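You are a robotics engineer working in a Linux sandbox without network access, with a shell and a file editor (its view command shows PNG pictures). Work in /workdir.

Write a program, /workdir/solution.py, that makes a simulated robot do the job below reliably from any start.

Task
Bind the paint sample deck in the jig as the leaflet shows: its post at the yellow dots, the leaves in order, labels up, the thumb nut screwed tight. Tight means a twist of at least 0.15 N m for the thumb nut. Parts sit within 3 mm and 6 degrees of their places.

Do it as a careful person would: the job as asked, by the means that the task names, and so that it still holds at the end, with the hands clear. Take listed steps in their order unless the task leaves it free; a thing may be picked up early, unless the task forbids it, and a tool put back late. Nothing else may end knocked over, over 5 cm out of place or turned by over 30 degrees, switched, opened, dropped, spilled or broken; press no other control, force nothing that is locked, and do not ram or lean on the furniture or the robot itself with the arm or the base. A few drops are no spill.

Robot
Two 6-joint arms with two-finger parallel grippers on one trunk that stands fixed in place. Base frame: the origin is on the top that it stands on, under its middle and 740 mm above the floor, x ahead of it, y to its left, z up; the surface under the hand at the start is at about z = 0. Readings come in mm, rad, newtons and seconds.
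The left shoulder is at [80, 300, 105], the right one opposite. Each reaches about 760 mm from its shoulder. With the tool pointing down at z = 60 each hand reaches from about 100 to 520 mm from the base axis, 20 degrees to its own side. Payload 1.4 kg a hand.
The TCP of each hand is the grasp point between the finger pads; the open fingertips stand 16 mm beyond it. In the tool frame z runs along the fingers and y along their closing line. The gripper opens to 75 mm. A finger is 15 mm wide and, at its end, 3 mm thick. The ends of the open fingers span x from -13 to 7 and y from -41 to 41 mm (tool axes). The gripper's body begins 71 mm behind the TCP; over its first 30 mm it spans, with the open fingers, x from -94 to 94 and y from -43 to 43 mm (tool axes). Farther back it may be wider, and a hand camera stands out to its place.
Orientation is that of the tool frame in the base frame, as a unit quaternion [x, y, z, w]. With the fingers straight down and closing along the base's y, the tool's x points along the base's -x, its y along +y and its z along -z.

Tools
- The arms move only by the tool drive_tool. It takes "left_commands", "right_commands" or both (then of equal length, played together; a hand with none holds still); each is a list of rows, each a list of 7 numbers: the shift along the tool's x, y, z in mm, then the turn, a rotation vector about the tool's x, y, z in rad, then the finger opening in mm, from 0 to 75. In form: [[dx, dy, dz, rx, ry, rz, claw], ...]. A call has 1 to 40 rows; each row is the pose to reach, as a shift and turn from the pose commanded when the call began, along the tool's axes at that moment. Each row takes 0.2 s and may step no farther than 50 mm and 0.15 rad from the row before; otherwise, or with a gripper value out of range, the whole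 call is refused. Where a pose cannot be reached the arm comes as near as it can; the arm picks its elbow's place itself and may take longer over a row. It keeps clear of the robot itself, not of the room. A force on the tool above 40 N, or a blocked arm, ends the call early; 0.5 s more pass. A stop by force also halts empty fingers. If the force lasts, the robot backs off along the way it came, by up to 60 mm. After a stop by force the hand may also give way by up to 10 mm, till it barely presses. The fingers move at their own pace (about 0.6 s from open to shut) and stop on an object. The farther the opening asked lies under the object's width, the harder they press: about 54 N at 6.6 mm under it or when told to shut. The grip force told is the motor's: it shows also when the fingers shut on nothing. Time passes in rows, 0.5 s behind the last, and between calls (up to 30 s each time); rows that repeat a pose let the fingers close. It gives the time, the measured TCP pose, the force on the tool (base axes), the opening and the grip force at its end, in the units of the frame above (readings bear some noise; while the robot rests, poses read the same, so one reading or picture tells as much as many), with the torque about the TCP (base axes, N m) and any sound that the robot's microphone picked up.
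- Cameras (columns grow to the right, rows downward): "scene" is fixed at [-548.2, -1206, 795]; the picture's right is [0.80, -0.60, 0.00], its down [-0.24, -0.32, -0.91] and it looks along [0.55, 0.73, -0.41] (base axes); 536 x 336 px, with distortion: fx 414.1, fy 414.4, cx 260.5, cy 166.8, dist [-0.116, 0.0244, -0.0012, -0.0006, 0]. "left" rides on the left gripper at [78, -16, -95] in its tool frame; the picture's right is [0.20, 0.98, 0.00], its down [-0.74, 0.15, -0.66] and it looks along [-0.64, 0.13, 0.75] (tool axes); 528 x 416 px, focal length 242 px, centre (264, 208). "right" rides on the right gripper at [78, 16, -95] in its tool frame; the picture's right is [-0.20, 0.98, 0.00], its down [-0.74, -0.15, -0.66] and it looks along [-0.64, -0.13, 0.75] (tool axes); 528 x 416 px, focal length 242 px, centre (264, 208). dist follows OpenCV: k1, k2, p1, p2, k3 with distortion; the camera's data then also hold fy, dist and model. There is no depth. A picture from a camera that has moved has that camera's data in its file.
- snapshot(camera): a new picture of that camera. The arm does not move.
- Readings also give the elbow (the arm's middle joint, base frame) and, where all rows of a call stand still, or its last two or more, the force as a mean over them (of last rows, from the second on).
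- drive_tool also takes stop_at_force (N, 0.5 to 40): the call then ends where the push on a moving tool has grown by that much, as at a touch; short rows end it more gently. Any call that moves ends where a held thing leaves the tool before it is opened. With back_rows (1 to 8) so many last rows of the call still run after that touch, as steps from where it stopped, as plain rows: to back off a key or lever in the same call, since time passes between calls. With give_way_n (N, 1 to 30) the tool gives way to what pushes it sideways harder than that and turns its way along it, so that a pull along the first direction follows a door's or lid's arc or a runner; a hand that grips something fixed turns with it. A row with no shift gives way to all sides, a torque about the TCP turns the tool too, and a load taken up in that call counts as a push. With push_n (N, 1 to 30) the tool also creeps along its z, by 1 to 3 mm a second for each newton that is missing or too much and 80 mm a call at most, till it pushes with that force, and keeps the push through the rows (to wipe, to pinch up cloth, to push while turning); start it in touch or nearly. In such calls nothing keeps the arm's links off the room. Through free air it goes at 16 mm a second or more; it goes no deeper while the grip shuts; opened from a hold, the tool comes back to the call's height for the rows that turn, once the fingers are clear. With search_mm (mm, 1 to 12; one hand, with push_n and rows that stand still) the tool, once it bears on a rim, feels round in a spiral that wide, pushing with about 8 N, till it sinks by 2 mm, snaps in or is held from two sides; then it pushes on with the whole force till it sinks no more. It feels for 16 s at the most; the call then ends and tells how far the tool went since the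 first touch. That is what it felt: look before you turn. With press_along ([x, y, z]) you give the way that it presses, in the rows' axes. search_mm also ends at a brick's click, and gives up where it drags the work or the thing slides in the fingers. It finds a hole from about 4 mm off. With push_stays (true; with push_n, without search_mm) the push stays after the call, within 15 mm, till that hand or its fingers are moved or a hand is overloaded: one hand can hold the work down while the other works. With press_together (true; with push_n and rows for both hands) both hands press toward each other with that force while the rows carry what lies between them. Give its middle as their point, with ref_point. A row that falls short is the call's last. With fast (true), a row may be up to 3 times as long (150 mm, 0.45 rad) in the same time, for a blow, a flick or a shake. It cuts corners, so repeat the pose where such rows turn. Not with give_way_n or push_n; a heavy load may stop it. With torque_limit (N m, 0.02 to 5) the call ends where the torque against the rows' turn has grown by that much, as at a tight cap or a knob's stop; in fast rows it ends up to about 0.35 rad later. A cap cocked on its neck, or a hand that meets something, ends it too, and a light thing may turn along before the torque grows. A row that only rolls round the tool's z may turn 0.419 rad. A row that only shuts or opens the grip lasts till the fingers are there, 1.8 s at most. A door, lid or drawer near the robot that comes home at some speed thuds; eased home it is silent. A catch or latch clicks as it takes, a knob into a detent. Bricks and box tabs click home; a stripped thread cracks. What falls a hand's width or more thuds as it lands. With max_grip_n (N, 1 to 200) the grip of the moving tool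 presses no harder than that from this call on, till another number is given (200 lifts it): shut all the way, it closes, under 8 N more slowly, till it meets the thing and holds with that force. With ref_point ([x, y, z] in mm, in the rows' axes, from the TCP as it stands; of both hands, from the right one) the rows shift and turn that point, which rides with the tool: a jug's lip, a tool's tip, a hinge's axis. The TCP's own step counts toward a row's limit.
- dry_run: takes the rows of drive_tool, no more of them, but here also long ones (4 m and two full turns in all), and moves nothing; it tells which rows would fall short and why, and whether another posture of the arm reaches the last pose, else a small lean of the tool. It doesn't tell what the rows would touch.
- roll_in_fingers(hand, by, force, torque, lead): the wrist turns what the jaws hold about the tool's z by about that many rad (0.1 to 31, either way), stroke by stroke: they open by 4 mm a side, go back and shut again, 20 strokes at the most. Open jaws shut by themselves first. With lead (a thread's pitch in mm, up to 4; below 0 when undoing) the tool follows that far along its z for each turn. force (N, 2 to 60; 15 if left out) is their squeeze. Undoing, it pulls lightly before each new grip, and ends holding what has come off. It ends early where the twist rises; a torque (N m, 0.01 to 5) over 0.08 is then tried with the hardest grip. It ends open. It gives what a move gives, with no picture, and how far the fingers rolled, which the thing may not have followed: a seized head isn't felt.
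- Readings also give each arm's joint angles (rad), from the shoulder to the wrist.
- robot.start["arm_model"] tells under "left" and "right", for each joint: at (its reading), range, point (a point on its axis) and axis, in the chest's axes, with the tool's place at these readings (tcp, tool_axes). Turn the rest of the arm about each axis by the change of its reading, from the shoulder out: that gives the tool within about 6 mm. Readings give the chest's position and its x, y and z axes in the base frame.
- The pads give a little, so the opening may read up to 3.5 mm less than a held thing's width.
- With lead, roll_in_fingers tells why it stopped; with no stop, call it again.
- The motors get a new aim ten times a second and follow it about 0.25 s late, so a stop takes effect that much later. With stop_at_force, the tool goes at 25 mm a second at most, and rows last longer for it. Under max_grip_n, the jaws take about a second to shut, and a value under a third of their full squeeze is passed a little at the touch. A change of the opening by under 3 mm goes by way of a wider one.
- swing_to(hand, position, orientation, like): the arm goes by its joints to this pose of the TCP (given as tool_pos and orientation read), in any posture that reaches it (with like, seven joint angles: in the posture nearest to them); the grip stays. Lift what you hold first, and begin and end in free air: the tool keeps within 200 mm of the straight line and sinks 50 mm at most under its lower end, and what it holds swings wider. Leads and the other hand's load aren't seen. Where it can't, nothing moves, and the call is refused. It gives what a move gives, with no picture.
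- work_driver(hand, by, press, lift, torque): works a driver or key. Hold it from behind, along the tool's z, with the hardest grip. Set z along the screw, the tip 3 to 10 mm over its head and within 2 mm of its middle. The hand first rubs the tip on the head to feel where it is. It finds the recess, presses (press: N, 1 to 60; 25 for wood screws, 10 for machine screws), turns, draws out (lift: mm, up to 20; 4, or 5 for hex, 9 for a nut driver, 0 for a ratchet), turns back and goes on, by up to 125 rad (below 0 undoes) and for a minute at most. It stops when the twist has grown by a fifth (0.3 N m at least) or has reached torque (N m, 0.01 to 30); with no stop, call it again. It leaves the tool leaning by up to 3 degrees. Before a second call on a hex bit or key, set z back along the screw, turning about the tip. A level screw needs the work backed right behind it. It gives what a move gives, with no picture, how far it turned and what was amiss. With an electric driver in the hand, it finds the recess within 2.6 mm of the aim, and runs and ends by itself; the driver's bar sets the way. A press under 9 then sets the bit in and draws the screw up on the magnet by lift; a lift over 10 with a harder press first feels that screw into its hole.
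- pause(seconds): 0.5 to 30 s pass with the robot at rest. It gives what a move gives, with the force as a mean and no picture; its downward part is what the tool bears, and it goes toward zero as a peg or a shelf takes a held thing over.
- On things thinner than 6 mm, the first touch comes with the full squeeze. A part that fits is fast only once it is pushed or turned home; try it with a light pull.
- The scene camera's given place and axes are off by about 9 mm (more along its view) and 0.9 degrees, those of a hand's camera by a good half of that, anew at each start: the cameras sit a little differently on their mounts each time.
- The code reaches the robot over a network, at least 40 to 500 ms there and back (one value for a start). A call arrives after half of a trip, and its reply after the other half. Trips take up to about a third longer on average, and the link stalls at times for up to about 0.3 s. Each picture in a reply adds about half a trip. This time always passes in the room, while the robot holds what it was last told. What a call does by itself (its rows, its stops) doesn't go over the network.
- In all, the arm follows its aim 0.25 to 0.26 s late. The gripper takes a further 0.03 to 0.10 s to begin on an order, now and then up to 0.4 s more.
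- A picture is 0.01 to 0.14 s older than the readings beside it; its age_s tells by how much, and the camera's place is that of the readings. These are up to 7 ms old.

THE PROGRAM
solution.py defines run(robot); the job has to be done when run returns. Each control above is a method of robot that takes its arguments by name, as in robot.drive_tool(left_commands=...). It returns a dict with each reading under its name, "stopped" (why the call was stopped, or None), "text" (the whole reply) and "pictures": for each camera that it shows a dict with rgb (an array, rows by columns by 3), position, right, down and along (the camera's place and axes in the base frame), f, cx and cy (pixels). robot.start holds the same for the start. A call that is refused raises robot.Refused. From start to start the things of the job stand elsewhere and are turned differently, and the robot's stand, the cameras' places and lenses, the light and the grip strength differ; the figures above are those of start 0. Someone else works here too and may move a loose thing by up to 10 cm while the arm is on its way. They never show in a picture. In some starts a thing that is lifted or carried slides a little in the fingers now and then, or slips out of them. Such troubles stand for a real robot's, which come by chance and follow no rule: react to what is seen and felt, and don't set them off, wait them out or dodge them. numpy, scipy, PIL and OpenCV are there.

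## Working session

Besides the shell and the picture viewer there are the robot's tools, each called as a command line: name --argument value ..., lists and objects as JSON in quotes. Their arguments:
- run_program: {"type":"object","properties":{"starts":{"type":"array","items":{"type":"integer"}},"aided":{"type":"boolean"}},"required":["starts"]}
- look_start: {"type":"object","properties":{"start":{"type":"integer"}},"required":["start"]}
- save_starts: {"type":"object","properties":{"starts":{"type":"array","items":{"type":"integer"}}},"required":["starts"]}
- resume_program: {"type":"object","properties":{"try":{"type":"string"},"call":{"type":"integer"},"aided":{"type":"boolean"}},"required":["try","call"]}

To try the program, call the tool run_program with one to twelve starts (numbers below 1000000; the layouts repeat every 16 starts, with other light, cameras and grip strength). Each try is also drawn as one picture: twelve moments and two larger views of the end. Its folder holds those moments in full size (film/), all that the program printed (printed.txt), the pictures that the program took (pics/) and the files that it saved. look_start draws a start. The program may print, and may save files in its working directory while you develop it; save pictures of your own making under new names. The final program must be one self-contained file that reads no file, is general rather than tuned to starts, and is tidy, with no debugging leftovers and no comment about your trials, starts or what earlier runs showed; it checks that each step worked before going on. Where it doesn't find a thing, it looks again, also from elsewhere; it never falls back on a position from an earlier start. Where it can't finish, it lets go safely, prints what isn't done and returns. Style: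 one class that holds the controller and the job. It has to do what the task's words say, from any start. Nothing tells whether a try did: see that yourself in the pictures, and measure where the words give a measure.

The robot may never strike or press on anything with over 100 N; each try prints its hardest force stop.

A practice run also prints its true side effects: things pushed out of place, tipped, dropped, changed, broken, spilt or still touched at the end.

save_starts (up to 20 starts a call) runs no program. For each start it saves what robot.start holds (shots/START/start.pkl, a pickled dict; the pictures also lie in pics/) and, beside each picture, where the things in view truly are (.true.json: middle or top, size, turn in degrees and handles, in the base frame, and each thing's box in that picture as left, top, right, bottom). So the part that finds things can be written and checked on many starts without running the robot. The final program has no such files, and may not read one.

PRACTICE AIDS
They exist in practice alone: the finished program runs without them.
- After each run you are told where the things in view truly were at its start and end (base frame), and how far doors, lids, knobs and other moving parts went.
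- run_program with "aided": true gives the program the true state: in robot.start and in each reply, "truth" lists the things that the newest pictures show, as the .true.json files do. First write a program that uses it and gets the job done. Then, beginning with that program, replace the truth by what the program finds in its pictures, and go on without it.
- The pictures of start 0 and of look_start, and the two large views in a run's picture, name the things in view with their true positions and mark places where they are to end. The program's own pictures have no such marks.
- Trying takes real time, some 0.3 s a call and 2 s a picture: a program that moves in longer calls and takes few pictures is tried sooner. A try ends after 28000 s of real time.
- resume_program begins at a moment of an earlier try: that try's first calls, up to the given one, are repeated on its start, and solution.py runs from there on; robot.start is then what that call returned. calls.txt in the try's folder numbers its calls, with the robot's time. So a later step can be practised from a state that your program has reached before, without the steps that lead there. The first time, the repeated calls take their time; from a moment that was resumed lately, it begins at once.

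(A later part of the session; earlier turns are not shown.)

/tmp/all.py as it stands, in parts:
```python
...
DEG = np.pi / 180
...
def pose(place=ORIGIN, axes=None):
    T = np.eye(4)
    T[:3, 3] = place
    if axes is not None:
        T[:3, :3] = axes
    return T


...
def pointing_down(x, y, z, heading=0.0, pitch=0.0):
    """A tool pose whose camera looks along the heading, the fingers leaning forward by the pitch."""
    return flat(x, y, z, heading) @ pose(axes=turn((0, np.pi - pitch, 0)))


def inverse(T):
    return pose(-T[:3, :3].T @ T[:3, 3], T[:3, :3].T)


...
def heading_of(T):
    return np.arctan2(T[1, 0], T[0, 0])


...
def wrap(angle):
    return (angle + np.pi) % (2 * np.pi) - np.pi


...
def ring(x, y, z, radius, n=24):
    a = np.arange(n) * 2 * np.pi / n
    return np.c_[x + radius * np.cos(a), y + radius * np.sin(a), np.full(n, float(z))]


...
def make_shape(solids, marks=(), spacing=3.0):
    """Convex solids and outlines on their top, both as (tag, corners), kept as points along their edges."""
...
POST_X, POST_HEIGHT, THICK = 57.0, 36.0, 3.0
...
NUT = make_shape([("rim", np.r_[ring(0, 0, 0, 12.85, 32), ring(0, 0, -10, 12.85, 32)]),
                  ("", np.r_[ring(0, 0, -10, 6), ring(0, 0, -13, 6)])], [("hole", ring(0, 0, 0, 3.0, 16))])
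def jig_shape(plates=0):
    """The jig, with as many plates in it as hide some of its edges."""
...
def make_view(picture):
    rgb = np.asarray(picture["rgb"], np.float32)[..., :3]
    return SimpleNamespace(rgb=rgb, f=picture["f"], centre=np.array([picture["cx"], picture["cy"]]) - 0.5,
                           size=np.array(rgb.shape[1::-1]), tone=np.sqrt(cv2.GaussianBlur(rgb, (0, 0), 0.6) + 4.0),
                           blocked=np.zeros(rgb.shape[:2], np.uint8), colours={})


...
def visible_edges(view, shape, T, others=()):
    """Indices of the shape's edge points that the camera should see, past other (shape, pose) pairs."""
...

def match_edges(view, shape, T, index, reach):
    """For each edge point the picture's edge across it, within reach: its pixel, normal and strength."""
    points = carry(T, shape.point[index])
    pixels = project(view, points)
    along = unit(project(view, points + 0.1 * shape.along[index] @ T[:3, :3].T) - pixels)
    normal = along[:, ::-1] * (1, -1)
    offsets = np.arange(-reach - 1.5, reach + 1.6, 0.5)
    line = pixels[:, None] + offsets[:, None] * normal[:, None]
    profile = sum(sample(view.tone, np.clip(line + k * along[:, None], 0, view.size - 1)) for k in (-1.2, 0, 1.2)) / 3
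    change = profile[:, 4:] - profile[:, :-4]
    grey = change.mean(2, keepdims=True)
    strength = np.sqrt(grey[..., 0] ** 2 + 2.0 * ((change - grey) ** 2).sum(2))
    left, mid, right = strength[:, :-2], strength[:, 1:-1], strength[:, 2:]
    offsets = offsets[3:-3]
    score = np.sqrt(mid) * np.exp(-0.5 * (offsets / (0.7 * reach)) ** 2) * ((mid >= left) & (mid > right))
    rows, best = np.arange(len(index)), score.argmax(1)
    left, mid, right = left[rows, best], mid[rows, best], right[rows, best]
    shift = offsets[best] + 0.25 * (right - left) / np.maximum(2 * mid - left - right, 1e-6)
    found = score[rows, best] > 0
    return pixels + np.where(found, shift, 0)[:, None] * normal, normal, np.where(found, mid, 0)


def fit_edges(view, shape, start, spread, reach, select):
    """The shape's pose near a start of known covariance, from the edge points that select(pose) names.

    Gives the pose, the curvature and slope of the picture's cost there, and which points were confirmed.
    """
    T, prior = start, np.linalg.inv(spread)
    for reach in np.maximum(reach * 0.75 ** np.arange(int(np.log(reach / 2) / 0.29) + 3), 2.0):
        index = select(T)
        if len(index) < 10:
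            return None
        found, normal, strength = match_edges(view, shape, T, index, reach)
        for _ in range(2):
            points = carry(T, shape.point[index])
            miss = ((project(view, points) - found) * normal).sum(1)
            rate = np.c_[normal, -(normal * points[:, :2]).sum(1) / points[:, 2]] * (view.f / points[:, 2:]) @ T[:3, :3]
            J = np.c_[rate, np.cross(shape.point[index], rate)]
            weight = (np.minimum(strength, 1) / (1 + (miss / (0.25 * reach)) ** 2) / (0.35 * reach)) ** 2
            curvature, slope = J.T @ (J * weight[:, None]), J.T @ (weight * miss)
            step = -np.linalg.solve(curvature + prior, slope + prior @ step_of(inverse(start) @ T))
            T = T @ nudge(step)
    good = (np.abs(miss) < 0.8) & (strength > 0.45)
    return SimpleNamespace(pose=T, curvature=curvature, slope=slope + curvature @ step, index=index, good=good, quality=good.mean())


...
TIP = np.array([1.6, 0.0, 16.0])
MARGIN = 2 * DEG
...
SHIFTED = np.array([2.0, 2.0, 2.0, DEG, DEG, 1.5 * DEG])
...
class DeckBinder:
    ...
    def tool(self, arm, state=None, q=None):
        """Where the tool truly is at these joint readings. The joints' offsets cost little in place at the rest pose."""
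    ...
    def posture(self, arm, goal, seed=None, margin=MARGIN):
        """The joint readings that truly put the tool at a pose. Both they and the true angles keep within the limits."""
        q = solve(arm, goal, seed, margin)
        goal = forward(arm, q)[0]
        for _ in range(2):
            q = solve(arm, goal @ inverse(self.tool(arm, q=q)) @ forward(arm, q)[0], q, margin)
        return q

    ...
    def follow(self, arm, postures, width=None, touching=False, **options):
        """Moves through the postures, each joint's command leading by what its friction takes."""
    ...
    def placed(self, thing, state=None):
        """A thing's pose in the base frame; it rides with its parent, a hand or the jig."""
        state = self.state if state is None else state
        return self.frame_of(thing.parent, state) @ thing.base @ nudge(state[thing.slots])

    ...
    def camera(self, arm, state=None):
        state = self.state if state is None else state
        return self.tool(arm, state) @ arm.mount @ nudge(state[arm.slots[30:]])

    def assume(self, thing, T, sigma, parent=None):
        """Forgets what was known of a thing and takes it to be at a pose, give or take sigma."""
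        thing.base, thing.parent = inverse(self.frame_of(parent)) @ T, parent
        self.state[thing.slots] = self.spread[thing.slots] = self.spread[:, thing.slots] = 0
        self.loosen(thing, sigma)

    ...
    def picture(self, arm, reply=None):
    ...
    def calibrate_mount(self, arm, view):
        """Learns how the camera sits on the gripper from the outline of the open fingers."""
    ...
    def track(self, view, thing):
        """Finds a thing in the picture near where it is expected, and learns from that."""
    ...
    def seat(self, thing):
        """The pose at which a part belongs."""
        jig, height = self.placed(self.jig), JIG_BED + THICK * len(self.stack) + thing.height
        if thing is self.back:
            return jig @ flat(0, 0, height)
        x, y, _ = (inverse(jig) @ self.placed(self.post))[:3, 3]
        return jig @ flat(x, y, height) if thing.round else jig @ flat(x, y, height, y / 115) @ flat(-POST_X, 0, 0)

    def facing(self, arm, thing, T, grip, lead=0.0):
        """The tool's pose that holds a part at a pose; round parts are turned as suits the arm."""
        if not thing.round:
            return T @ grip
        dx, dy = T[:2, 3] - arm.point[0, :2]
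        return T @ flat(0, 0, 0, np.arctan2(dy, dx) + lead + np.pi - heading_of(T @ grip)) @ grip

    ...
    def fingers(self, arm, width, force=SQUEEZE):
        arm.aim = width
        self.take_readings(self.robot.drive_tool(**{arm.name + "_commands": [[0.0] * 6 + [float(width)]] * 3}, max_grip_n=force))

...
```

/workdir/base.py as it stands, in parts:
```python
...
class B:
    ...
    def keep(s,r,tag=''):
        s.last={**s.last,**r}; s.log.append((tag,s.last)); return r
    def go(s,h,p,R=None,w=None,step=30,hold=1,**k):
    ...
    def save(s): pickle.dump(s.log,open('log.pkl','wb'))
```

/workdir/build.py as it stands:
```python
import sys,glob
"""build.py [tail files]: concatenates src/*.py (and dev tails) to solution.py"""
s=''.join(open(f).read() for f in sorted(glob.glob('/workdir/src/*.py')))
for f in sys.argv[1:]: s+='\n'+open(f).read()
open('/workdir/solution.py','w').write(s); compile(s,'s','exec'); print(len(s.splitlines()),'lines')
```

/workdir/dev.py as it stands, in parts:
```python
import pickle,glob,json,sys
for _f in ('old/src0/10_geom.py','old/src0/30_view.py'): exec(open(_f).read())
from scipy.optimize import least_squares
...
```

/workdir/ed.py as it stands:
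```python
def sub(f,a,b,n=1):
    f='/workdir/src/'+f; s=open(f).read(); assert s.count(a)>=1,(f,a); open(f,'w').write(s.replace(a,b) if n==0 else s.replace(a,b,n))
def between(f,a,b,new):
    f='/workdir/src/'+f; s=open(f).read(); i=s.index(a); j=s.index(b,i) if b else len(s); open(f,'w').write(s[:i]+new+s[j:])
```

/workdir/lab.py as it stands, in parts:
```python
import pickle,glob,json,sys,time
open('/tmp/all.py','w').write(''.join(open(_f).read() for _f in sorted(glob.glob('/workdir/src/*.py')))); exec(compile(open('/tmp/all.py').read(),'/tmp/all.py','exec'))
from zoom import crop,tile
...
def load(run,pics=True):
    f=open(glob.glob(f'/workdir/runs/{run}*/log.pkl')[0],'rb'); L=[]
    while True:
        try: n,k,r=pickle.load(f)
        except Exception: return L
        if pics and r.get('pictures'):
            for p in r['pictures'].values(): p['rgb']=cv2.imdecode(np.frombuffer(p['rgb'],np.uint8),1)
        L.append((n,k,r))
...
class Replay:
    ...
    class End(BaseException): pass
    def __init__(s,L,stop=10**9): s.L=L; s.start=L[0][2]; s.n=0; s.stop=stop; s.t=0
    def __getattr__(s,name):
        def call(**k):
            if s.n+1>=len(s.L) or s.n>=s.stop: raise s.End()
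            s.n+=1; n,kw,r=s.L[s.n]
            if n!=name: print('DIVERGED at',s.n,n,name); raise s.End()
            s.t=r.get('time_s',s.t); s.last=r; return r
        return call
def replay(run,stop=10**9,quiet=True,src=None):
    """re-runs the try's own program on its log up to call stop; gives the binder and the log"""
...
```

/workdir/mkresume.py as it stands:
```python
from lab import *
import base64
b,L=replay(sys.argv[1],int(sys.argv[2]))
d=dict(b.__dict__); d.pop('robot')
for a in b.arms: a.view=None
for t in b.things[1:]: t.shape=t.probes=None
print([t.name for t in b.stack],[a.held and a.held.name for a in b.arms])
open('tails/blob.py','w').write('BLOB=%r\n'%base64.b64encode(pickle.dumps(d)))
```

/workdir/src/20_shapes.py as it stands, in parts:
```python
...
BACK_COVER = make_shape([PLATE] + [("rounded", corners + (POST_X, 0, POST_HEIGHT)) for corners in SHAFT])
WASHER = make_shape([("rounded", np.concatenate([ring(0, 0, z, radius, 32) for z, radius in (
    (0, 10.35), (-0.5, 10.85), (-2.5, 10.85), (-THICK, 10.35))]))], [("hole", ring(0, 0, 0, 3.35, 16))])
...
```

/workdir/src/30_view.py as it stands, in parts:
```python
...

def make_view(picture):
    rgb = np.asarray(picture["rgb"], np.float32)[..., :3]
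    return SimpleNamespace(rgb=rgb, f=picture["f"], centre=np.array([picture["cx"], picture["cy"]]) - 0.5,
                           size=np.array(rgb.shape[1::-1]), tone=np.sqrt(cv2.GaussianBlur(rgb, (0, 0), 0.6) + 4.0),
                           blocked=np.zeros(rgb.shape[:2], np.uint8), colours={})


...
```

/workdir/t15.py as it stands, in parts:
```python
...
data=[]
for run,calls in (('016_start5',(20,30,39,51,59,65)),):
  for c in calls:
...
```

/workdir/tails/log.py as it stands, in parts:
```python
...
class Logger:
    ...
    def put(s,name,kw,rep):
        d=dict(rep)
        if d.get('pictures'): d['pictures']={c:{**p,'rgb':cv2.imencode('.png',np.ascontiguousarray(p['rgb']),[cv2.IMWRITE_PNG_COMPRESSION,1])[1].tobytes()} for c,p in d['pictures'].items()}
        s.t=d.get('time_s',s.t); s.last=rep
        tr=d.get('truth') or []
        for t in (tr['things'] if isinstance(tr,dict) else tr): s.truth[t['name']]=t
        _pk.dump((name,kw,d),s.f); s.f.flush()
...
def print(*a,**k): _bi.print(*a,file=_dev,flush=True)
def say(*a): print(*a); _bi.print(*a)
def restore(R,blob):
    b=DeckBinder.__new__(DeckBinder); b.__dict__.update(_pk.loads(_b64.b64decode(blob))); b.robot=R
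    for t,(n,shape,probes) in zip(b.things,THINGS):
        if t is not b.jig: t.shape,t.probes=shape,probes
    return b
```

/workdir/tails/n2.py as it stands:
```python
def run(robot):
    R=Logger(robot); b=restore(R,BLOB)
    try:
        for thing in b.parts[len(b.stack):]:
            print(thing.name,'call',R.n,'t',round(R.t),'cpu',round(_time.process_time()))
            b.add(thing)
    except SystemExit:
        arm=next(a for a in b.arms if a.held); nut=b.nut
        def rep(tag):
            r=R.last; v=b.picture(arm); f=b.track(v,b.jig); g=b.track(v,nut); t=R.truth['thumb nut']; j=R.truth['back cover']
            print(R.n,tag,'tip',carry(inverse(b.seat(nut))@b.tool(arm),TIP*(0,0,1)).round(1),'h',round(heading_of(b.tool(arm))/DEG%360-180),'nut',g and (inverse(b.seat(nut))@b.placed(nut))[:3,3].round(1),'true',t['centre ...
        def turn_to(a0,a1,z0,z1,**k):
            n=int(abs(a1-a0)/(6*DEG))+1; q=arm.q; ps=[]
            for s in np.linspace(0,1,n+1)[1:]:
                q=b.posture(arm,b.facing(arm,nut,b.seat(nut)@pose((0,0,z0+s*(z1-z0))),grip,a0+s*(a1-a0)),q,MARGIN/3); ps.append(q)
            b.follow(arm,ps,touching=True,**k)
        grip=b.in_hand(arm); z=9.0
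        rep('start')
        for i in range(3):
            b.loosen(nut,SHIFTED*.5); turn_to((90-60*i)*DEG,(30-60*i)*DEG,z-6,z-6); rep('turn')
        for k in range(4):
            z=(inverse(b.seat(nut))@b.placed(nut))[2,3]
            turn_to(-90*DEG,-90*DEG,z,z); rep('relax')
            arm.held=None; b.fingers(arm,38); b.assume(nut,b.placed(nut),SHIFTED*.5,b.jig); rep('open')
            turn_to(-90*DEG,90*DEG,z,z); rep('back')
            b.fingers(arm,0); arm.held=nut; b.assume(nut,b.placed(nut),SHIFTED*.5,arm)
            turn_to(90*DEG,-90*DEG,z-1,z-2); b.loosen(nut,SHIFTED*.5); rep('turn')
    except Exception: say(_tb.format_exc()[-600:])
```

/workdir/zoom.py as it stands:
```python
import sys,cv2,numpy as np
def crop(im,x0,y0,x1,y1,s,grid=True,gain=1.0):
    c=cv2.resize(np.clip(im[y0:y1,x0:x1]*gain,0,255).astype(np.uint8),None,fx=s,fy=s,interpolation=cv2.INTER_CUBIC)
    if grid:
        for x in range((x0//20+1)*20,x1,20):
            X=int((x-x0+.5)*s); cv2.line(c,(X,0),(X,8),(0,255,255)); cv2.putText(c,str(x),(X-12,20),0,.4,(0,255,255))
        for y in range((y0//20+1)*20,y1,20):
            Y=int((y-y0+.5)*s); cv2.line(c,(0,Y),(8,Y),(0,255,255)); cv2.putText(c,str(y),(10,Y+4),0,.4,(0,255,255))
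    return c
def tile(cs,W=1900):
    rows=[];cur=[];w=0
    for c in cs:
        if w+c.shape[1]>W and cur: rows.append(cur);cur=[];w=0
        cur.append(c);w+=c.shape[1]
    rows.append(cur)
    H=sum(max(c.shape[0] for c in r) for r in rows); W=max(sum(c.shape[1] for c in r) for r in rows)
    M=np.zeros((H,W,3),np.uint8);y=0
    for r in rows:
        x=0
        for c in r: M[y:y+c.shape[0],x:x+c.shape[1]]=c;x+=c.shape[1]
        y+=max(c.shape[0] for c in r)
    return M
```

```bash
cd /workdir && python3 mkresume.py 018_start5 30 && python3 - <<'E'
s=open('/workdir/tails/log.py').read()
s=s.replace("s.t=d.get('time_s',s.t); s.last=rep","s.t=d.get('time_s',s.t); s.last={**getattr(s,'_l',{}),**rep} if name!='start' else dict(rep); s._l=s.last").replace("s.r=r;","s.r=r; s._l={};")
open('/workdir/tails/log.py','w').write(s)
s=open('/workdir/tails/n2.py').read()
a=s.index("        for thing in b.parts"); b=s.index("        arm=next")
s=s[:a]+s[b:]
s=s.replace("rep('start')","b.fingers(arm,0); rep('start')")
open('/workdir/tails/n2.py','w').write(s)
s=open('/workdir/lab.py').read()
s=s.replace("s.last=r;","s.last={**s.last,**r};").replace("s.stop=stop;","s.stop=stop; s.last={}; s.truth={};").replace("s.t=r.get('time_s',s.t);","s.t=r.get('time_s',s.t); tr=r.get('truth') or []; s.truth.update({t['name']:t for t in (tr['things'] if isinstance(tr,dict) else tr)});")
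open('/workdir/lab.py','w').write(s)
E
python3 build.py tails/log.py tails/blob.py tails/n2.py
```

```text
['back cover', 'purple leaf', 'blue leaf', 'teal leaf', 'green leaf', 'yellow leaf', 'orange leaf', 'red leaf', 'front cover', 'washer'] ['thumb nut', None]
1197 lines
```

resume_program --try "018_start5" --call 337 --aided true

```text
start 5: the program ran to its end; ended at 693 s after 52 calls; force stops 0; side effects: swatch nut is still touched; picture: runs/019_start5/film.png
truly, at the start (base frame, mm): binding jig middle [280.0, 50.0, 31.0], turned -90.0 degrees; back cover middle [403.0, -213.0, 38.0], turned 180.0 degrees; purple sample leaf middle [253.0, 301.0, 20.0], turned -89.0 degrees; blue sample leaf middle [335.0, -213.0, 20.0], turned 180.0 degrees; teal sample leaf middle [251.0, 437.0, 20.0], turned -89.0 degrees; green sample leaf middle [254.0, 165.0, 20.0], turned -89.0 degrees; yellow sample leaf middle [471.0, -213.0, 20.0], turned 180.0 degrees; orange sample leaf middle [252.0, 369.0, 20.0], turned -89.0 degrees; red sample leaf middle [254.0, 233.0, 20.0], turned -89.0 degrees; front cover middle [267.0, -213.0, 20.0], turned 180.0 degrees; cover board middle [335.0, -213.0, 12.0], turned 180.0 degrees; blue printed t-shirt middle [365.0, -437.0, 37.0], its own corners (two of the hem, then the upper outer ends) [[285.0, -445.0, 6.0], [358.0, -429.0, 5.0], [411.0, -537.0, 5.0], [309.0, -367.0, 5.0]], the middle of its top edge [457.0, -461.0, 6.0], 20% lying open; shirt tub middle [370.0, -450.0, 45.0], turned -90.0 degrees; leaf board middle [253.0, 301.0, 9.0], turned -89.0 degrees; sample deck leaflet middle [524.0, 123.0, 133.0], turned -86.0 degrees; yellow gift box lid middle [420.0, 420.0, -188.0], turned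 to -0.0 degrees (shut 90.0, open 0.0)
truly, at the end (base frame, mm): binding jig middle [280.0, 50.0, 31.0], turned -90.0 degrees; back cover middle [281.0, 50.0, 46.0], turned -90.0 degrees; purple sample leaf middle [281.0, 50.0, 31.0], turned -90.0 degrees; blue sample leaf middle [281.0, 50.0, 34.0], turned -90.0 degrees; teal sample leaf middle [281.0, 50.0, 37.0], turned -90.0 degrees; green sample leaf middle [281.0, 50.0, 40.0], turned -90.0 degrees; yellow sample leaf middle [280.0, 50.0, 43.0], turned -90.0 degrees; orange sample leaf middle [281.0, 50.0, 46.0], turned -90.0 degrees; red sample leaf middle [281.0, 50.0, 49.0], turned -90.0 degrees; front cover middle [281.0, 50.0, 52.0], turned -90.0 degrees; black washer middle [338.0, 50.0, 55.0], turned 159.0 degrees; thumb nut middle [338.0, 50.0, 67.0], turned 163.0 degrees; cover board middle [335.0, -213.0, 12.0], turned -180.0 degrees; sample deck leaflet middle [524.0, 123.0, 133.0], turned -86.0 degrees; blue printed t-shirt middle [365.0, -437.0, 37.0], its own corners (two of the hem, then the upper outer ends) [[285.0, -445.0, 6.0], [358.0, -429.0, 5.0], [411.0, -537.0, 5.0], [309.0, -367.0, 5.0]], the middle of its top edge [457.0, -461.0, 6.0], 20% lying open; shirt tub middle [370.0, -450.0, 45.0], turned -90.0 degrees
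truly, parts that move: yellow gift box lid turns from 90 (shut) to 0 (open) degrees: -0 at the start, -0 to -0 on the way, -0 at the end; yellow gift box back wall turns from 90 (shut) to 0 (open) degrees: -0 at the start, -0 to -0 on the way, -0 at the end; yellow gift box front wall turns from 90 (shut) to 0 (open) degrees: -0 at the start, -0 to -0 on the way, -0 at the end; yellow gift box inner wall turns from 90 (shut) to 0 (open) degrees: 0 at the start, 0 to 0 on the way, 0 at the end
```

```bash
cd /workdir; cat runs/019_start5/dev.txt | cut -c1-200
```

```text
2 start tip [ 1.6  2.4 -3.1] h 48 nut [-0.5  0.3  6.5] true [336.0, 49.0, 71.0] -29.0 2 [281.0, 49.0, 45.0] F [-2.4, 1.9, 3.2] M 0.03 24.6
4 turn tip [ 2.5  1.4 -2.8] h -11 nut [-1.3  2.1  7.8] true [335.0, 51.0, 71.0] -75.0 1 [281.0, 49.0, 46.0] F [-3.5, 7.1, -1.0] M 0.08 23.4
6 turn tip [ 0.9 -1.6 -2.9] h -71 nut [-0.3  2.   7.6] true [336.0, 52.0, 71.0] -135.0 1 [281.0, 49.0, 45.0] F [1.7, -1.5, 1.5] M 0.04 23.4
8 turn tip [-0.9 -1.6 -3.1] h -132 nut [1.7 1.5 7.8] true [339.0, 51.0, 71.0] 164.0 1 [281.0, 49.0, 45.0] F [3.0, -1.7, 3.3] M 0.07 23.4
10 relax tip [-1.9 -1.  -2.5] h -132 nut [0.7 2.1 8.4] true [338.0, 51.0, 71.0] 164.0 1 [280.0, 49.0, 46.0] F [-0.7, -1.0, -2.1] M 0.06 23.4
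12 open tip [-2.6 -1.6 -2.8] h -132 nut [0.5 1.4 6.3] true [338.0, 51.0, 69.0] 164.0 0 [281.0, 51.0, 46.0] F [-1.2, -1.9, -1.3] M 0.03 38.4
15 back tip [ 2.8  2.6 -3. ] h 48 nut [0.7 1.5 5.9] true [338.0, 51.0, 69.0] 164.0 0 [281.0, 51.0, 46.0] F [-0.5, -1.0, -1.0] M -0.04 38.4
19 turn tip [-1.4 -1.4 -3.8] h -131 nut [ 0.2 -0.4  4.2] true [338.0, 50.0, 69.0] -19.0 0 [281.0, 50.0, 46.0] F [0.5, 0.0, 1.0] M 0.08 23.0
21 relax tip [-1.5 -1.4 -3.8] h -132 nut [ 0.  -0.4  4.2] true [338.0, 50.0, 69.0] -19.0 0 [281.0, 50.0, 46.0] F [3.1, -2.5, 1.8] M 0.07 23.0
23 open tip [-1.7 -1.3 -3.8] h -132 nut [-0.3 -0.4  4. ] true [338.0, 50.0, 69.0] -19.0 0 [281.0, 50.0, 46.0] F [1.1, -1.5, 0.3] M 0.02 38.1
26 back tip [ 1.1  0.6 -6.1] h 48 nut [0.3 0.4 5.2] true [338.0, 50.0, 69.0] -19.0 0 [281.0, 50.0, 46.0] F [5.8, -4.8, 1.8] M -0.04 38.1
30 turn tip [ 0.1  0.3 -6.5] h -131 nut [0.2 0.4 4.8] true [338.0, 50.0, 68.0] 161.0 0 [281.0, 50.0, 46.0] F [5.9, -6.2, 1.3] M 0.1 23.4
32 relax tip [-0.5  0.  -6.4] h -132 nut [-0.4  0.   4.7] true [337.0, 50.0, 68.0] 161.0 0 [280.0, 50.0, 46.0] F [-0.5, 3.2, 0.8] M 0.03 23.4
34 open tip [-1.9  0.6 -6.2] h -132 nut [-0.4 -0.3  4.2] true [337.0, 50.0, 68.0] 161.0 0 [280.0, 50.0, 46.0] F [-0.9, 1.8, -1.1] M 0.0 38.4
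37 back tip [ 1.8  0.  -6.8] h 48 nut [-0.1  0.2  4.8] true [337.0, 50.0, 68.0] 161.0 0 [280.0, 50.0, 46.0] F [1.6, -3.5, 0.9] M -0.05 38.4
41 turn tip [ 0.1  0.3 -7.1] h -131 nut [0.3 0.2 4. ] true [338.0, 50.0, 68.0] -18.0 0 [281.0, 51.0, 46.0] F [3.4, -3.3, 1.9] M 0.07 23.4
43 relax tip [-0.7 -0.5 -6.8] h -132 nut [-0.4 -0.7  4.1] true [337.0, 50.0, 68.0] -18.0 0 [280.0, 50.0, 46.0] F [0.3, 1.3, -3.4] M 0.04 23.4
45 open tip [-0.9 -1.4 -6.6] h -132 nut [-0.9 -1.6  3.3] true [337.0, 49.0, 68.0] -18.0 0 [280.0, 50.0, 46.0] F [1.5, -0.2, -1.0] M 0.02 38.4
48 back tip [-0.8  1.1 -6.8] h 48 nut [0.6 1.5 2.6] true [337.0, 49.0, 68.0] -18.0 0 [280.0, 50.0, 46.0] F [0.5, -0.1, 0.1] M -0.08 38.4
52 turn tip [-0.2 -0.2 -7.2] h -131 nut [-0.4 -1.   2.5] true [338.0, 50.0, 67.0] 163.0 0 [281.0, 50.0, 46.0] F [4.6, -4.1, 2.4] M 0.11 23.4
```

```bash
cd /workdir && cat > t17.py <<'E'
from lab import *
import lab,os
if not os.path.exists('/tmp/d17.pkl'):
  data=[]
  for run,name,calls,z in (('016_start5','washer',(20,30,39,51,59,65),68.5),('019_start5','nut',(19,21,30,32,41,43,52),None),('019_start5','nut',(15,23,26,34,37,45,48),None)):
    d=[]
    for c in calls:
        b,L=replay(run,c); n,k,r=L[c]; arm=b.arms[k['camera']=='right']; v=b.picture(arm,r); tc=inverse(b.camera(arm)); t=getattr(b,name)
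        zz=z or 75.7-0.5*sum(c>=x for x in (19,30,41,52))
        d.append((v.rgb,v.blocked,v.f,v.centre,tc@b.placed(t),tc@b.placed(b.jig),zz))
    data.append((name,d))
  pickle.dump(data,open('/tmp/d17.pkl','wb'))
data=pickle.load(open('/tmp/d17.pkl','rb'))
src=open('/tmp/all.py').read()
W=make_shape([("rim", np.r_[ring(0, 0, 0, 10.87, 32), ring(0, 0, -THICK, 10.87, 32)])], [("hole", ring(0, 0, 0, 3.35, 16))])
J=jig_shape(9)
for g in (0.5,1,1.5,2.2):
    s=src[src.index('def match_edges'):src.index('def fit_edges')].replace("change = profile[:, 4:] - profile[:, :-4]",f"change = (profile[:, 4:] - profile[:, :-4]) * 0.5/{g} * profile.mean(1, keepdims=True) ** (0.5/{g}-1)")
    exec(s,lab.__dict__)
    for name,d in data:
        out=[]
        for rgb,bl,f,c,T,Jp,z in d:
            v=make_view(dict(rgb=rgb,f=f,cx=c[0]+.5,cy=c[1]+.5)); v.blocked=bl; v.tone=cv2.GaussianBlur((rgb+4)**g,(0,0),.6) if g!=.5 else v.tone
            sh=W if name=='washer' else NUT
            fj=lab.fit_edges(v,J,Jp,np.diag(np.square([1,1,1,.3*DEG,.3*DEG,.3*DEG])),4,lambda X:visible_edges(v,J,X,[(sh,T)]))
            f=lab.fit_edges(v,sh,T,np.diag(np.square([5,5,5,DEG,DEG,DEG])),4,lambda T:visible_edges(v,sh,T))
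            out.append([*((inverse(Jp)@f.pose)[:3,3]-(57,0,z)),f.quality,len(f.index),fj.quality,(inverse(Jp)@fj.pose)[2,3]])
        print(g,name,np.mean(out,0),np.std(out,0)[:3])
E
python3 t17.py
```

```text
0.5 washer [-1.26 -0.87 -1.58  0.86 41.    0.84  0.16] [0.37 0.39 0.26]
0.5 nut [ 0.15 -1.17 -1.07  0.85 40.86  0.79  0.02] [0.26 0.29 0.38]
0.5 nut [ 0.62  0.01 -1.71  0.83 67.14  0.8  -0.04] [0.84 1.65 0.28]
1 washer [-1.67 -1.28 -0.96  0.87 40.67  0.86  0.12] [0.46 0.48 0.3 ]
1 nut [ 0.64 -0.01  0.44  0.94 40.29  0.79  0.14] [0.21 0.32 0.46]
1 nut [ 0.56 -0.12 -0.5   0.87 67.14  0.8   0.08] [0.51 0.83 0.26]
1.5 washer [-1.9  -1.51 -0.63  0.86 40.17  0.86  0.1 ] [0.45 0.5  0.23]
1.5 nut [ 0.82  0.53  1.11  0.98 40.43  0.79  0.22] [0.26 0.28 0.21]
1.5 nut [ 0.54 -0.16  0.1   0.94 67.14  0.79  0.18] [0.37 0.55 0.25]
2.2 washer [-2.15 -1.78 -0.25  0.84 40.33  0.84  0.03] [0.48 0.56 0.36]
2.2 nut [ 0.92  0.68  1.42  0.97 40.    0.79  0.34] [0.23 0.26 0.23]
2.2 nut [ 0.5  -0.25  0.59  0.95 67.    0.79  0.29] [0.33 0.6  0.22]
```

```bash
cd /workdir && cat > t18.py <<'E'
from lab import *
out=[]
for i in range(0,16,2):
    r=pickle.load(open(f'shots/{i}/start.pkl','rb')); b=DeckBinder(SimpleNamespace(start=r))
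    for a in b.arms:
        q=[]; L0=b.learn
        def spy(p,s,f,*k): q.append(f.quality); return L0(p,s,f,*k)
        b.learn=spy; ok=b.calibrate_mount(a,b.picture(a,r)); b.learn=L0
        out.append([q[0] if q else 0,*(b.state[a.slots[30:]]/(1,1,1,DEG,DEG,DEG))])
out=np.array(out); print(out[:,0]); np.save(sys.argv[1],out)
E
python3 t18.py /tmp/m0.npy && python3 - <<'E'
from ed import *
sub('30_view.py','tone=np.sqrt(cv2.GaussianBlur(rgb, (0, 0), 0.6) + 4.0)','tone=cv2.GaussianBlur((rgb + 4) ** GAMMA, (0, 0), 0.6)')
sub('30_view.py','change = profile[:, 4:] - profile[:, :-4]','change = (profile[:, 4:] - profile[:, :-4]) * profile.mean(1, keepdims=True) ** (0.5 / GAMMA - 1) / (2 * GAMMA)')
sub('30_view.py','def make_view','GAMMA = 1.4\n\n\ndef make_view')
between('20_shapes.py','WASHER = make_shape','NUT = ','''WASHER = make_shape([("rim", np.r_[ring(0, 0, 0, 10.8, 32), ring(0, 0, -THICK, 10.8, 32)])], [("hole", ring(0, 0, 0, 3.35, 16))])
''')
E
python3 t18.py /tmp/m1.npy; python3 -c "
import numpy as np;np.set_printoptions(precision=2,suppress=True)
d=np.load('/tmp/m1.npy')-np.load('/tmp/m0.npy');print(d.mean(0),d.std(0)); print(np.load('/tmp/m1.npy').mean(0),np.load('/tmp/m1.npy').std(0))"
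```

```text
[0.96 0.91 0.98 0.88 0.96 0.92 0.93 0.91 0.91 0.97 0.92 0.96 0.93 0.91 0.9  0.91]
[0.94 0.92 0.95 0.95 0.92 0.91 0.91 0.91 0.88 0.95 0.92 0.92 0.91 0.91 0.89 0.91]
[-0.01 -0.03  0.14 -0.32 -0.07  0.02  0.01] [0.03 0.09 0.08 0.13 0.03 0.04 0.03]
[ 0.92  0.51 -0.74  0.15  0.08 -0.03  0.01] [0.02 3.46 2.47 6.51 0.15 0.19 0.26]
```

```bash
cd /workdir && python3 mkresume.py 019_start5 52
cat > tails/n3.py <<'E'
def run(robot):
    R=Logger(robot); b=restore(R,BLOB)
    try:
        arm=next(a for a in b.arms if a.held); nut=b.nut
        def rep(tag,look=True):
            r=R.last; v=b.picture(arm); f=b.track(v,b.jig); g=b.track(v,nut); t=R.truth['thumb nut']; j=R.truth['back cover']; jg=R.truth['binding jig']
            print(R.n,tag,'h',round(heading_of(b.tool(arm))/DEG%360-180),'nut',g and (inverse(b.seat(nut))@b.placed(nut))[:3,3].round(1),'true',t['centre'],t['yaw'],j['centre'],j['yaw'],jg['centre'][:2],jg['yaw'],'F',r[arm.name+'_wrist_force'],'M',r[arm.name+'_wrist_torque'][2],r[arm.name+'_width'])
        def turn_to(a0,a1,z0,z1,**k):
            n=int(abs(a1-a0)/(8*DEG))+1; q=arm.q; ps=[]
            for s in np.linspace(0,1,n+1)[1:]:
                q=b.posture(arm,b.facing(arm,nut,b.seat(nut)@pose((0,0,z0+s*(z1-z0))),grip,a0+s*(a1-a0)),q,MARGIN/3); ps.append(q)
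            return b.follow(arm,ps,touching=True,**k)
        def lead():
            T=b.tool(arm); dx,dy=b.seat(nut)[:2,3]-arm.point[0,:2]; return wrap(heading_of(T)-np.pi-np.arctan2(dy,dx))
        grip=pointing_down(0,0,-11,0,5*DEG)@pose(-TIP); z=4
        for k in range(14):
            arm.held=None; b.fingers(arm,38); b.assume(nut,b.placed(nut),SHIFTED*.5,b.jig)
            turn_to(lead(),90*DEG,z,z); rep('back'); z=(inverse(b.seat(nut))@b.placed(nut))[2,3]
            b.fingers(arm,0,15); arm.held=nut; b.assume(nut,b.placed(nut),SHIFTED*.5,arm)
            r=turn_to(90*DEG,-90*DEG,z-1,z-2,torque_limit=0.12); print('   M',r['left_wrist_torque'],r['stopped'])
            if r['stopped']:
                rep('stop')
                if z<1.5: break
        for k in range(14):
            a=lead()
            if a<-95*DEG: break
            r=turn_to(a,a-4*DEG,z-2,z-2); rep('step')
            if r['left_wrist_torque'][2]>0.5: break
    except Exception: say(_tb.format_exc()[-600:])
E
python3 build.py tails/log.py tails/blob.py tails/n3.py
```

```text
['back cover', 'purple leaf', 'blue leaf', 'teal leaf', 'green leaf', 'yellow leaf', 'orange leaf', 'red leaf', 'front cover', 'washer'] ['thumb nut', None]
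1204 lines
```

resume_program --try "019_start5" --call 389 --aided true

```text
start 5: the program ran to its end; ended at 906 s after 92 calls; force stops 0; side effects: swatch nut is still touched; picture: runs/020_start5/film.png
truly, at the start (base frame, mm): binding jig middle [280.0, 50.0, 31.0], turned -90.0 degrees; back cover middle [403.0, -213.0, 38.0], turned 180.0 degrees; purple sample leaf middle [253.0, 301.0, 20.0], turned -89.0 degrees; blue sample leaf middle [335.0, -213.0, 20.0], turned 180.0 degrees; teal sample leaf middle [251.0, 437.0, 20.0], turned -89.0 degrees; green sample leaf middle [254.0, 165.0, 20.0], turned -89.0 degrees; yellow sample leaf middle [471.0, -213.0, 20.0], turned 180.0 degrees; orange sample leaf middle [252.0, 369.0, 20.0], turned -89.0 degrees; red sample leaf middle [254.0, 233.0, 20.0], turned -89.0 degrees; front cover middle [267.0, -213.0, 20.0], turned 180.0 degrees; cover board middle [335.0, -213.0, 12.0], turned 180.0 degrees; blue printed t-shirt middle [365.0, -437.0, 37.0], its own corners (two of the hem, then the upper outer ends) [[285.0, -445.0, 6.0], [358.0, -429.0, 5.0], [411.0, -537.0, 5.0], [309.0, -367.0, 5.0]], the middle of its top edge [457.0, -461.0, 6.0], 20% lying open; shirt tub middle [370.0, -450.0, 45.0], turned -90.0 degrees; leaf board middle [253.0, 301.0, 9.0], turned -89.0 degrees; sample deck leaflet middle [524.0, 123.0, 133.0], turned -86.0 degrees; yellow gift box lid middle [420.0, 420.0, -188.0], turned to -0.0 degrees (shut 90.0, open 0.0)
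truly, at the end (base frame, mm): binding jig middle [280.0, 50.0, 31.0], turned -90.0 degrees; teal sample leaf middle [280.0, 50.0, 37.0], turned -91.0 degrees; orange sample leaf middle [280.0, 50.0, 46.0], turned -90.0 degrees; front cover middle [279.0, 50.0, 52.0], turned -90.0 degrees; black washer middle [337.0, 50.0, 55.0], turned 159.0 degrees; thumb nut middle [337.0, 49.0, 63.0], turned 136.0 degrees; cover board middle [335.0, -213.0, 12.0], turned -180.0 degrees; sample deck leaflet middle [524.0, 123.0, 133.0], turned -86.0 degrees; blue printed t-shirt middle [365.0, -437.0, 37.0], its own corners (two of the hem, then the upper outer ends) [[285.0, -445.0, 6.0], [358.0, -429.0, 5.0], [411.0, -537.0, 5.0], [309.0, -367.0, 5.0]], the middle of its top edge [457.0, -461.0, 6.0], 20% lying open; shirt tub middle [370.0, -450.0, 45.0], turned -90.0 degrees; leaf board middle [253.0, 301.0, 9.0], turned -89.0 degrees
truly, parts that move: yellow gift box lid turns from 90 (shut) to 0 (open) degrees: -0 at the start, -0 to -0 on the way, -0 at the end
```

```bash
cd /workdir; cat runs/020_start5/dev.txt | cut -c1-200
```

```text
4 back h 47 nut [0.5 0.5 3.7] true [338.0, 50.0, 67.0] 162.0 [281.0, 50.0, 46.0] -90.0 [280.0, 50.0] -90.0 F [4.6, -4.7, 1.6] M -0.06 38.4
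   M [0.0, -0.09, 0.1] None
11 back h 48 nut [0.3 1.  3.7] true [338.0, 50.0, 67.0] -18.0 [281.0, 51.0, 46.0] -90.0 [280.0, 50.0] -90.0 F [4.6, -4.4, 0.3] M -0.06 37.8
   M [0.09, 0.06, 0.08] None
18 back h 47 nut [0.3 1.2 3.2] true [338.0, 51.0, 66.0] 162.0 [281.0, 51.0, 46.0] -90.0 [280.0, 50.0] -90.0 F [1.0, -0.8, -0.6] M -0.06 37.8
   M [0.0, -0.15, 0.09] None
25 back h 48 nut [0.5 1.6 2.1] true [338.0, 51.0, 66.0] -18.0 [281.0, 51.0, 46.0] -90.0 [280.0, 50.0] -90.0 F [1.6, -1.5, 0.6] M -0.08 37.8
   M [0.05, 0.13, 0.09] None
32 back h 48 nut [0.1 1.2 2.2] true [338.0, 51.0, 65.0] 162.0 [281.0, 51.0, 46.0] -90.0 [280.0, 50.0] -90.0 F [0.2, 0.1, 0.2] M -0.01 37.8
   M [0.05, -0.04, 0.08] None
39 back h 47 nut [0.5 0.8 1.9] true [338.0, 51.0, 65.0] -18.0 [281.0, 51.0, 46.0] -90.0 [280.0, 50.0] -90.0 F [4.8, -4.9, 2.2] M -0.04 37.8
   M [0.04, -0.06, 0.07] None
46 back h 48 nut [0.4 1.5 1. ] true [338.0, 51.0, 64.0] 162.0 [281.0, 51.0, 46.0] -90.0 [280.0, 50.0] -90.0 F [2.8, -3.2, 0.5] M -0.06 37.8
   M [0.01, -0.17, 0.09] None
53 back h 47 nut [0.4 1.  0.7] true [338.0, 51.0, 64.0] -18.0 [281.0, 51.0, 46.0] -90.0 [280.0, 50.0] -90.0 F [3.1, -3.5, 0.9] M -0.04 37.8
   M [0.01, -0.1, 0.17] None
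60 back h 48 nut [ 0.6  1.4 -0.2] true [338.0, 51.0, 63.0] 163.0 [281.0, 51.0, 45.0] -90.0 [280.0, 50.0] -90.0 F [4.3, -6.2, 1.3] M -0.05 37.8
  #62 STOP drive_tool stopped in row 3 (left hand): the torque grew by the amount asked; the commanded pose is now the measured one
   M [-0.07, -0.01, -0.16] stopped in row 3 (left hand): the torque grew by the amount asked; the commanded pose is now the measured one
64 stop h 38 nut [-0.5  0.1  0.3] true [337.0, 50.0, 63.0] 150.0 [280.0, 50.0, 45.0] -90.0 [280.0, 50.0] -90.0 F [-0.5, 0.0, 0.2] M -0.02 23.7
66 step h 35 nut [-0.5 -0.2  0.4] true [337.0, 50.0, 63.0] 148.0 [280.0, 50.0, 46.0] -91.0 [280.0, 50.0] -90.0 F [-1.1, -1.2, 1.3] M 0.18 23.7
68 step h 32 nut [-0.4  0.   0.2] true [337.0, 50.0, 63.0] 146.0 [280.0, 50.0, 46.0] -91.0 [280.0, 50.0] -90.0 F [-3.4, 2.4, -0.5] M 0.23 23.7
70 step h 29 nut [-0.5 -0.2  0.4] true [337.0, 50.0, 63.0] 144.0 [280.0, 50.0, 46.0] -91.0 [280.0, 50.0] -90.0 F [-4.6, 3.6, 0.3] M 0.25 23.7
72 step h 27 nut [-0.5 -0.1  0.4] true [337.0, 50.0, 63.0] 142.0 [280.0, 50.0, 45.0] -91.0 [280.0, 50.0] -90.0 F [-3.3, 2.6, 0.1] M 0.24 23.7
74 step h 24 nut [-0.5 -0.1  0.5] true [337.0, 50.0, 63.0] 141.0 [280.0, 50.0, 45.0] -91.0 [280.0, 50.0] -90.0 F [-2.2, 3.0, -0.3] M 0.22 24.0
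76 step h 22 nut [-0.3 -0.1  0.4] true [337.0, 49.0, 63.0] 140.0 [280.0, 50.0, 45.0] -91.0 [280.0, 50.0] -90.0 F [-4.6, 3.6, 0.2] M 0.27 24.0
78 step h 20 nut [-0.4 -0.2  0.4] true [337.0, 49.0, 63.0] 139.0 [280.0, 50.0, 45.0] -91.0 [280.0, 50.0] -90.0 F [-3.9, 3.0, -0.3] M 0.29 24.3
80 step h 17 nut [-0.1  0.   0.4] true [337.0, 49.0, 63.0] 138.0 [280.0, 50.0, 45.0] -91.0 [280.0, 50.0] -90.0 F [-3.7, 3.0, 0.1] M 0.23 24.3
82 step h 14 nut [0.1 0.  0.4] true [337.0, 49.0, 63.0] 138.0 [280.0, 50.0, 45.0] -91.0 [280.0, 50.0] -90.0 F [-6.0, 3.9, -0.8] M 0.27 24.6
84 step h 11 nut [0.5 0.2 0.5] true [337.0, 49.0, 63.0] 137.0 [280.0, 50.0, 45.0] -91.0 [280.0, 50.0] -90.0 F [-2.2, 1.7, 1.0] M 0.19 25.0
86 step h 9 nut [-0.8 -0.1  0.6] true [337.0, 50.0, 63.0] 137.0 [280.0, 50.0, 45.0] -91.0 [280.0, 50.0] -90.0 F [-3.8, 1.6, 0.3] M 0.2 25.0
88 step h 6 nut [-1.  -0.3  0.8] true [337.0, 49.0, 63.0] 136.0 [280.0, 50.0, 45.0] -91.0 [280.0, 50.0] -90.0 F [-3.3, 2.9, 0.5] M 0.17 25.0
90 step h 4 nut [-1.  -0.3  0.9] true [337.0, 49.0, 63.0] 136.0 [280.0, 50.0, 45.0] -91.0 [280.0, 50.0] -90.0 F [-1.0, 1.3, -0.3] M 0.23 25.0
92 step h 1 nut [-2.1  0.1  2.3] true [337.0, 49.0, 63.0] 136.0 [280.0, 50.0, 45.0] -91.0 [280.0, 50.0] -90.0 F [-2.4, 3.4, 0.2] M 0.19 25.0
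```

```bash
cd /workdir && python3 mkresume.py 020_start5 92 && tail -1 runs/020_start5/calls.txt && python3 - <<'E'
s=open('/workdir/tails/n3.py').read()
a=s.index("        grip=pointing_down"); b=s.index("    except Exception")
s=s[:a]+'''        grip=pointing_down(0,0,-11,0,5*DEG)@pose(-TIP); z=0
        arm.held=None; b.fingers(arm,38); b.assume(nut,b.placed(nut),SHIFTED,b.jig)
        turn_to(lead(),90*DEG,z,z); rep('back')
        b.fingers(arm,0,50); arm.held=nut; b.assume(nut,b.placed(nut),SHIFTED*.5,arm); a=90*DEG
        for k in range(22):
            r=turn_to(a,a-6*DEG,z-2,z-2); a-=6*DEG; rep('step'); print('     ',[l for l in r['text'].split('\\n') if not l.startswith(('left_','right_','chest','truth','time'))],r['left_gripper_force']) if k==0 or 'sound' in r['text'] else 0
            if r['left_wrist_torque'][2]>1.3: break
'''+s[b:]
open('/workdir/tails/n4.py','w').write(s)
E
python3 build.py tails/log.py tails/blob.py tails/n4.py
```

```text
['back cover', 'purple leaf', 'blue leaf', 'teal leaf', 'green leaf', 'yellow leaf', 'orange leaf', 'red leaf', 'front cover', 'washer'] ['thumb nut', None]
481 905.9 s snapshot
1197 lines
```

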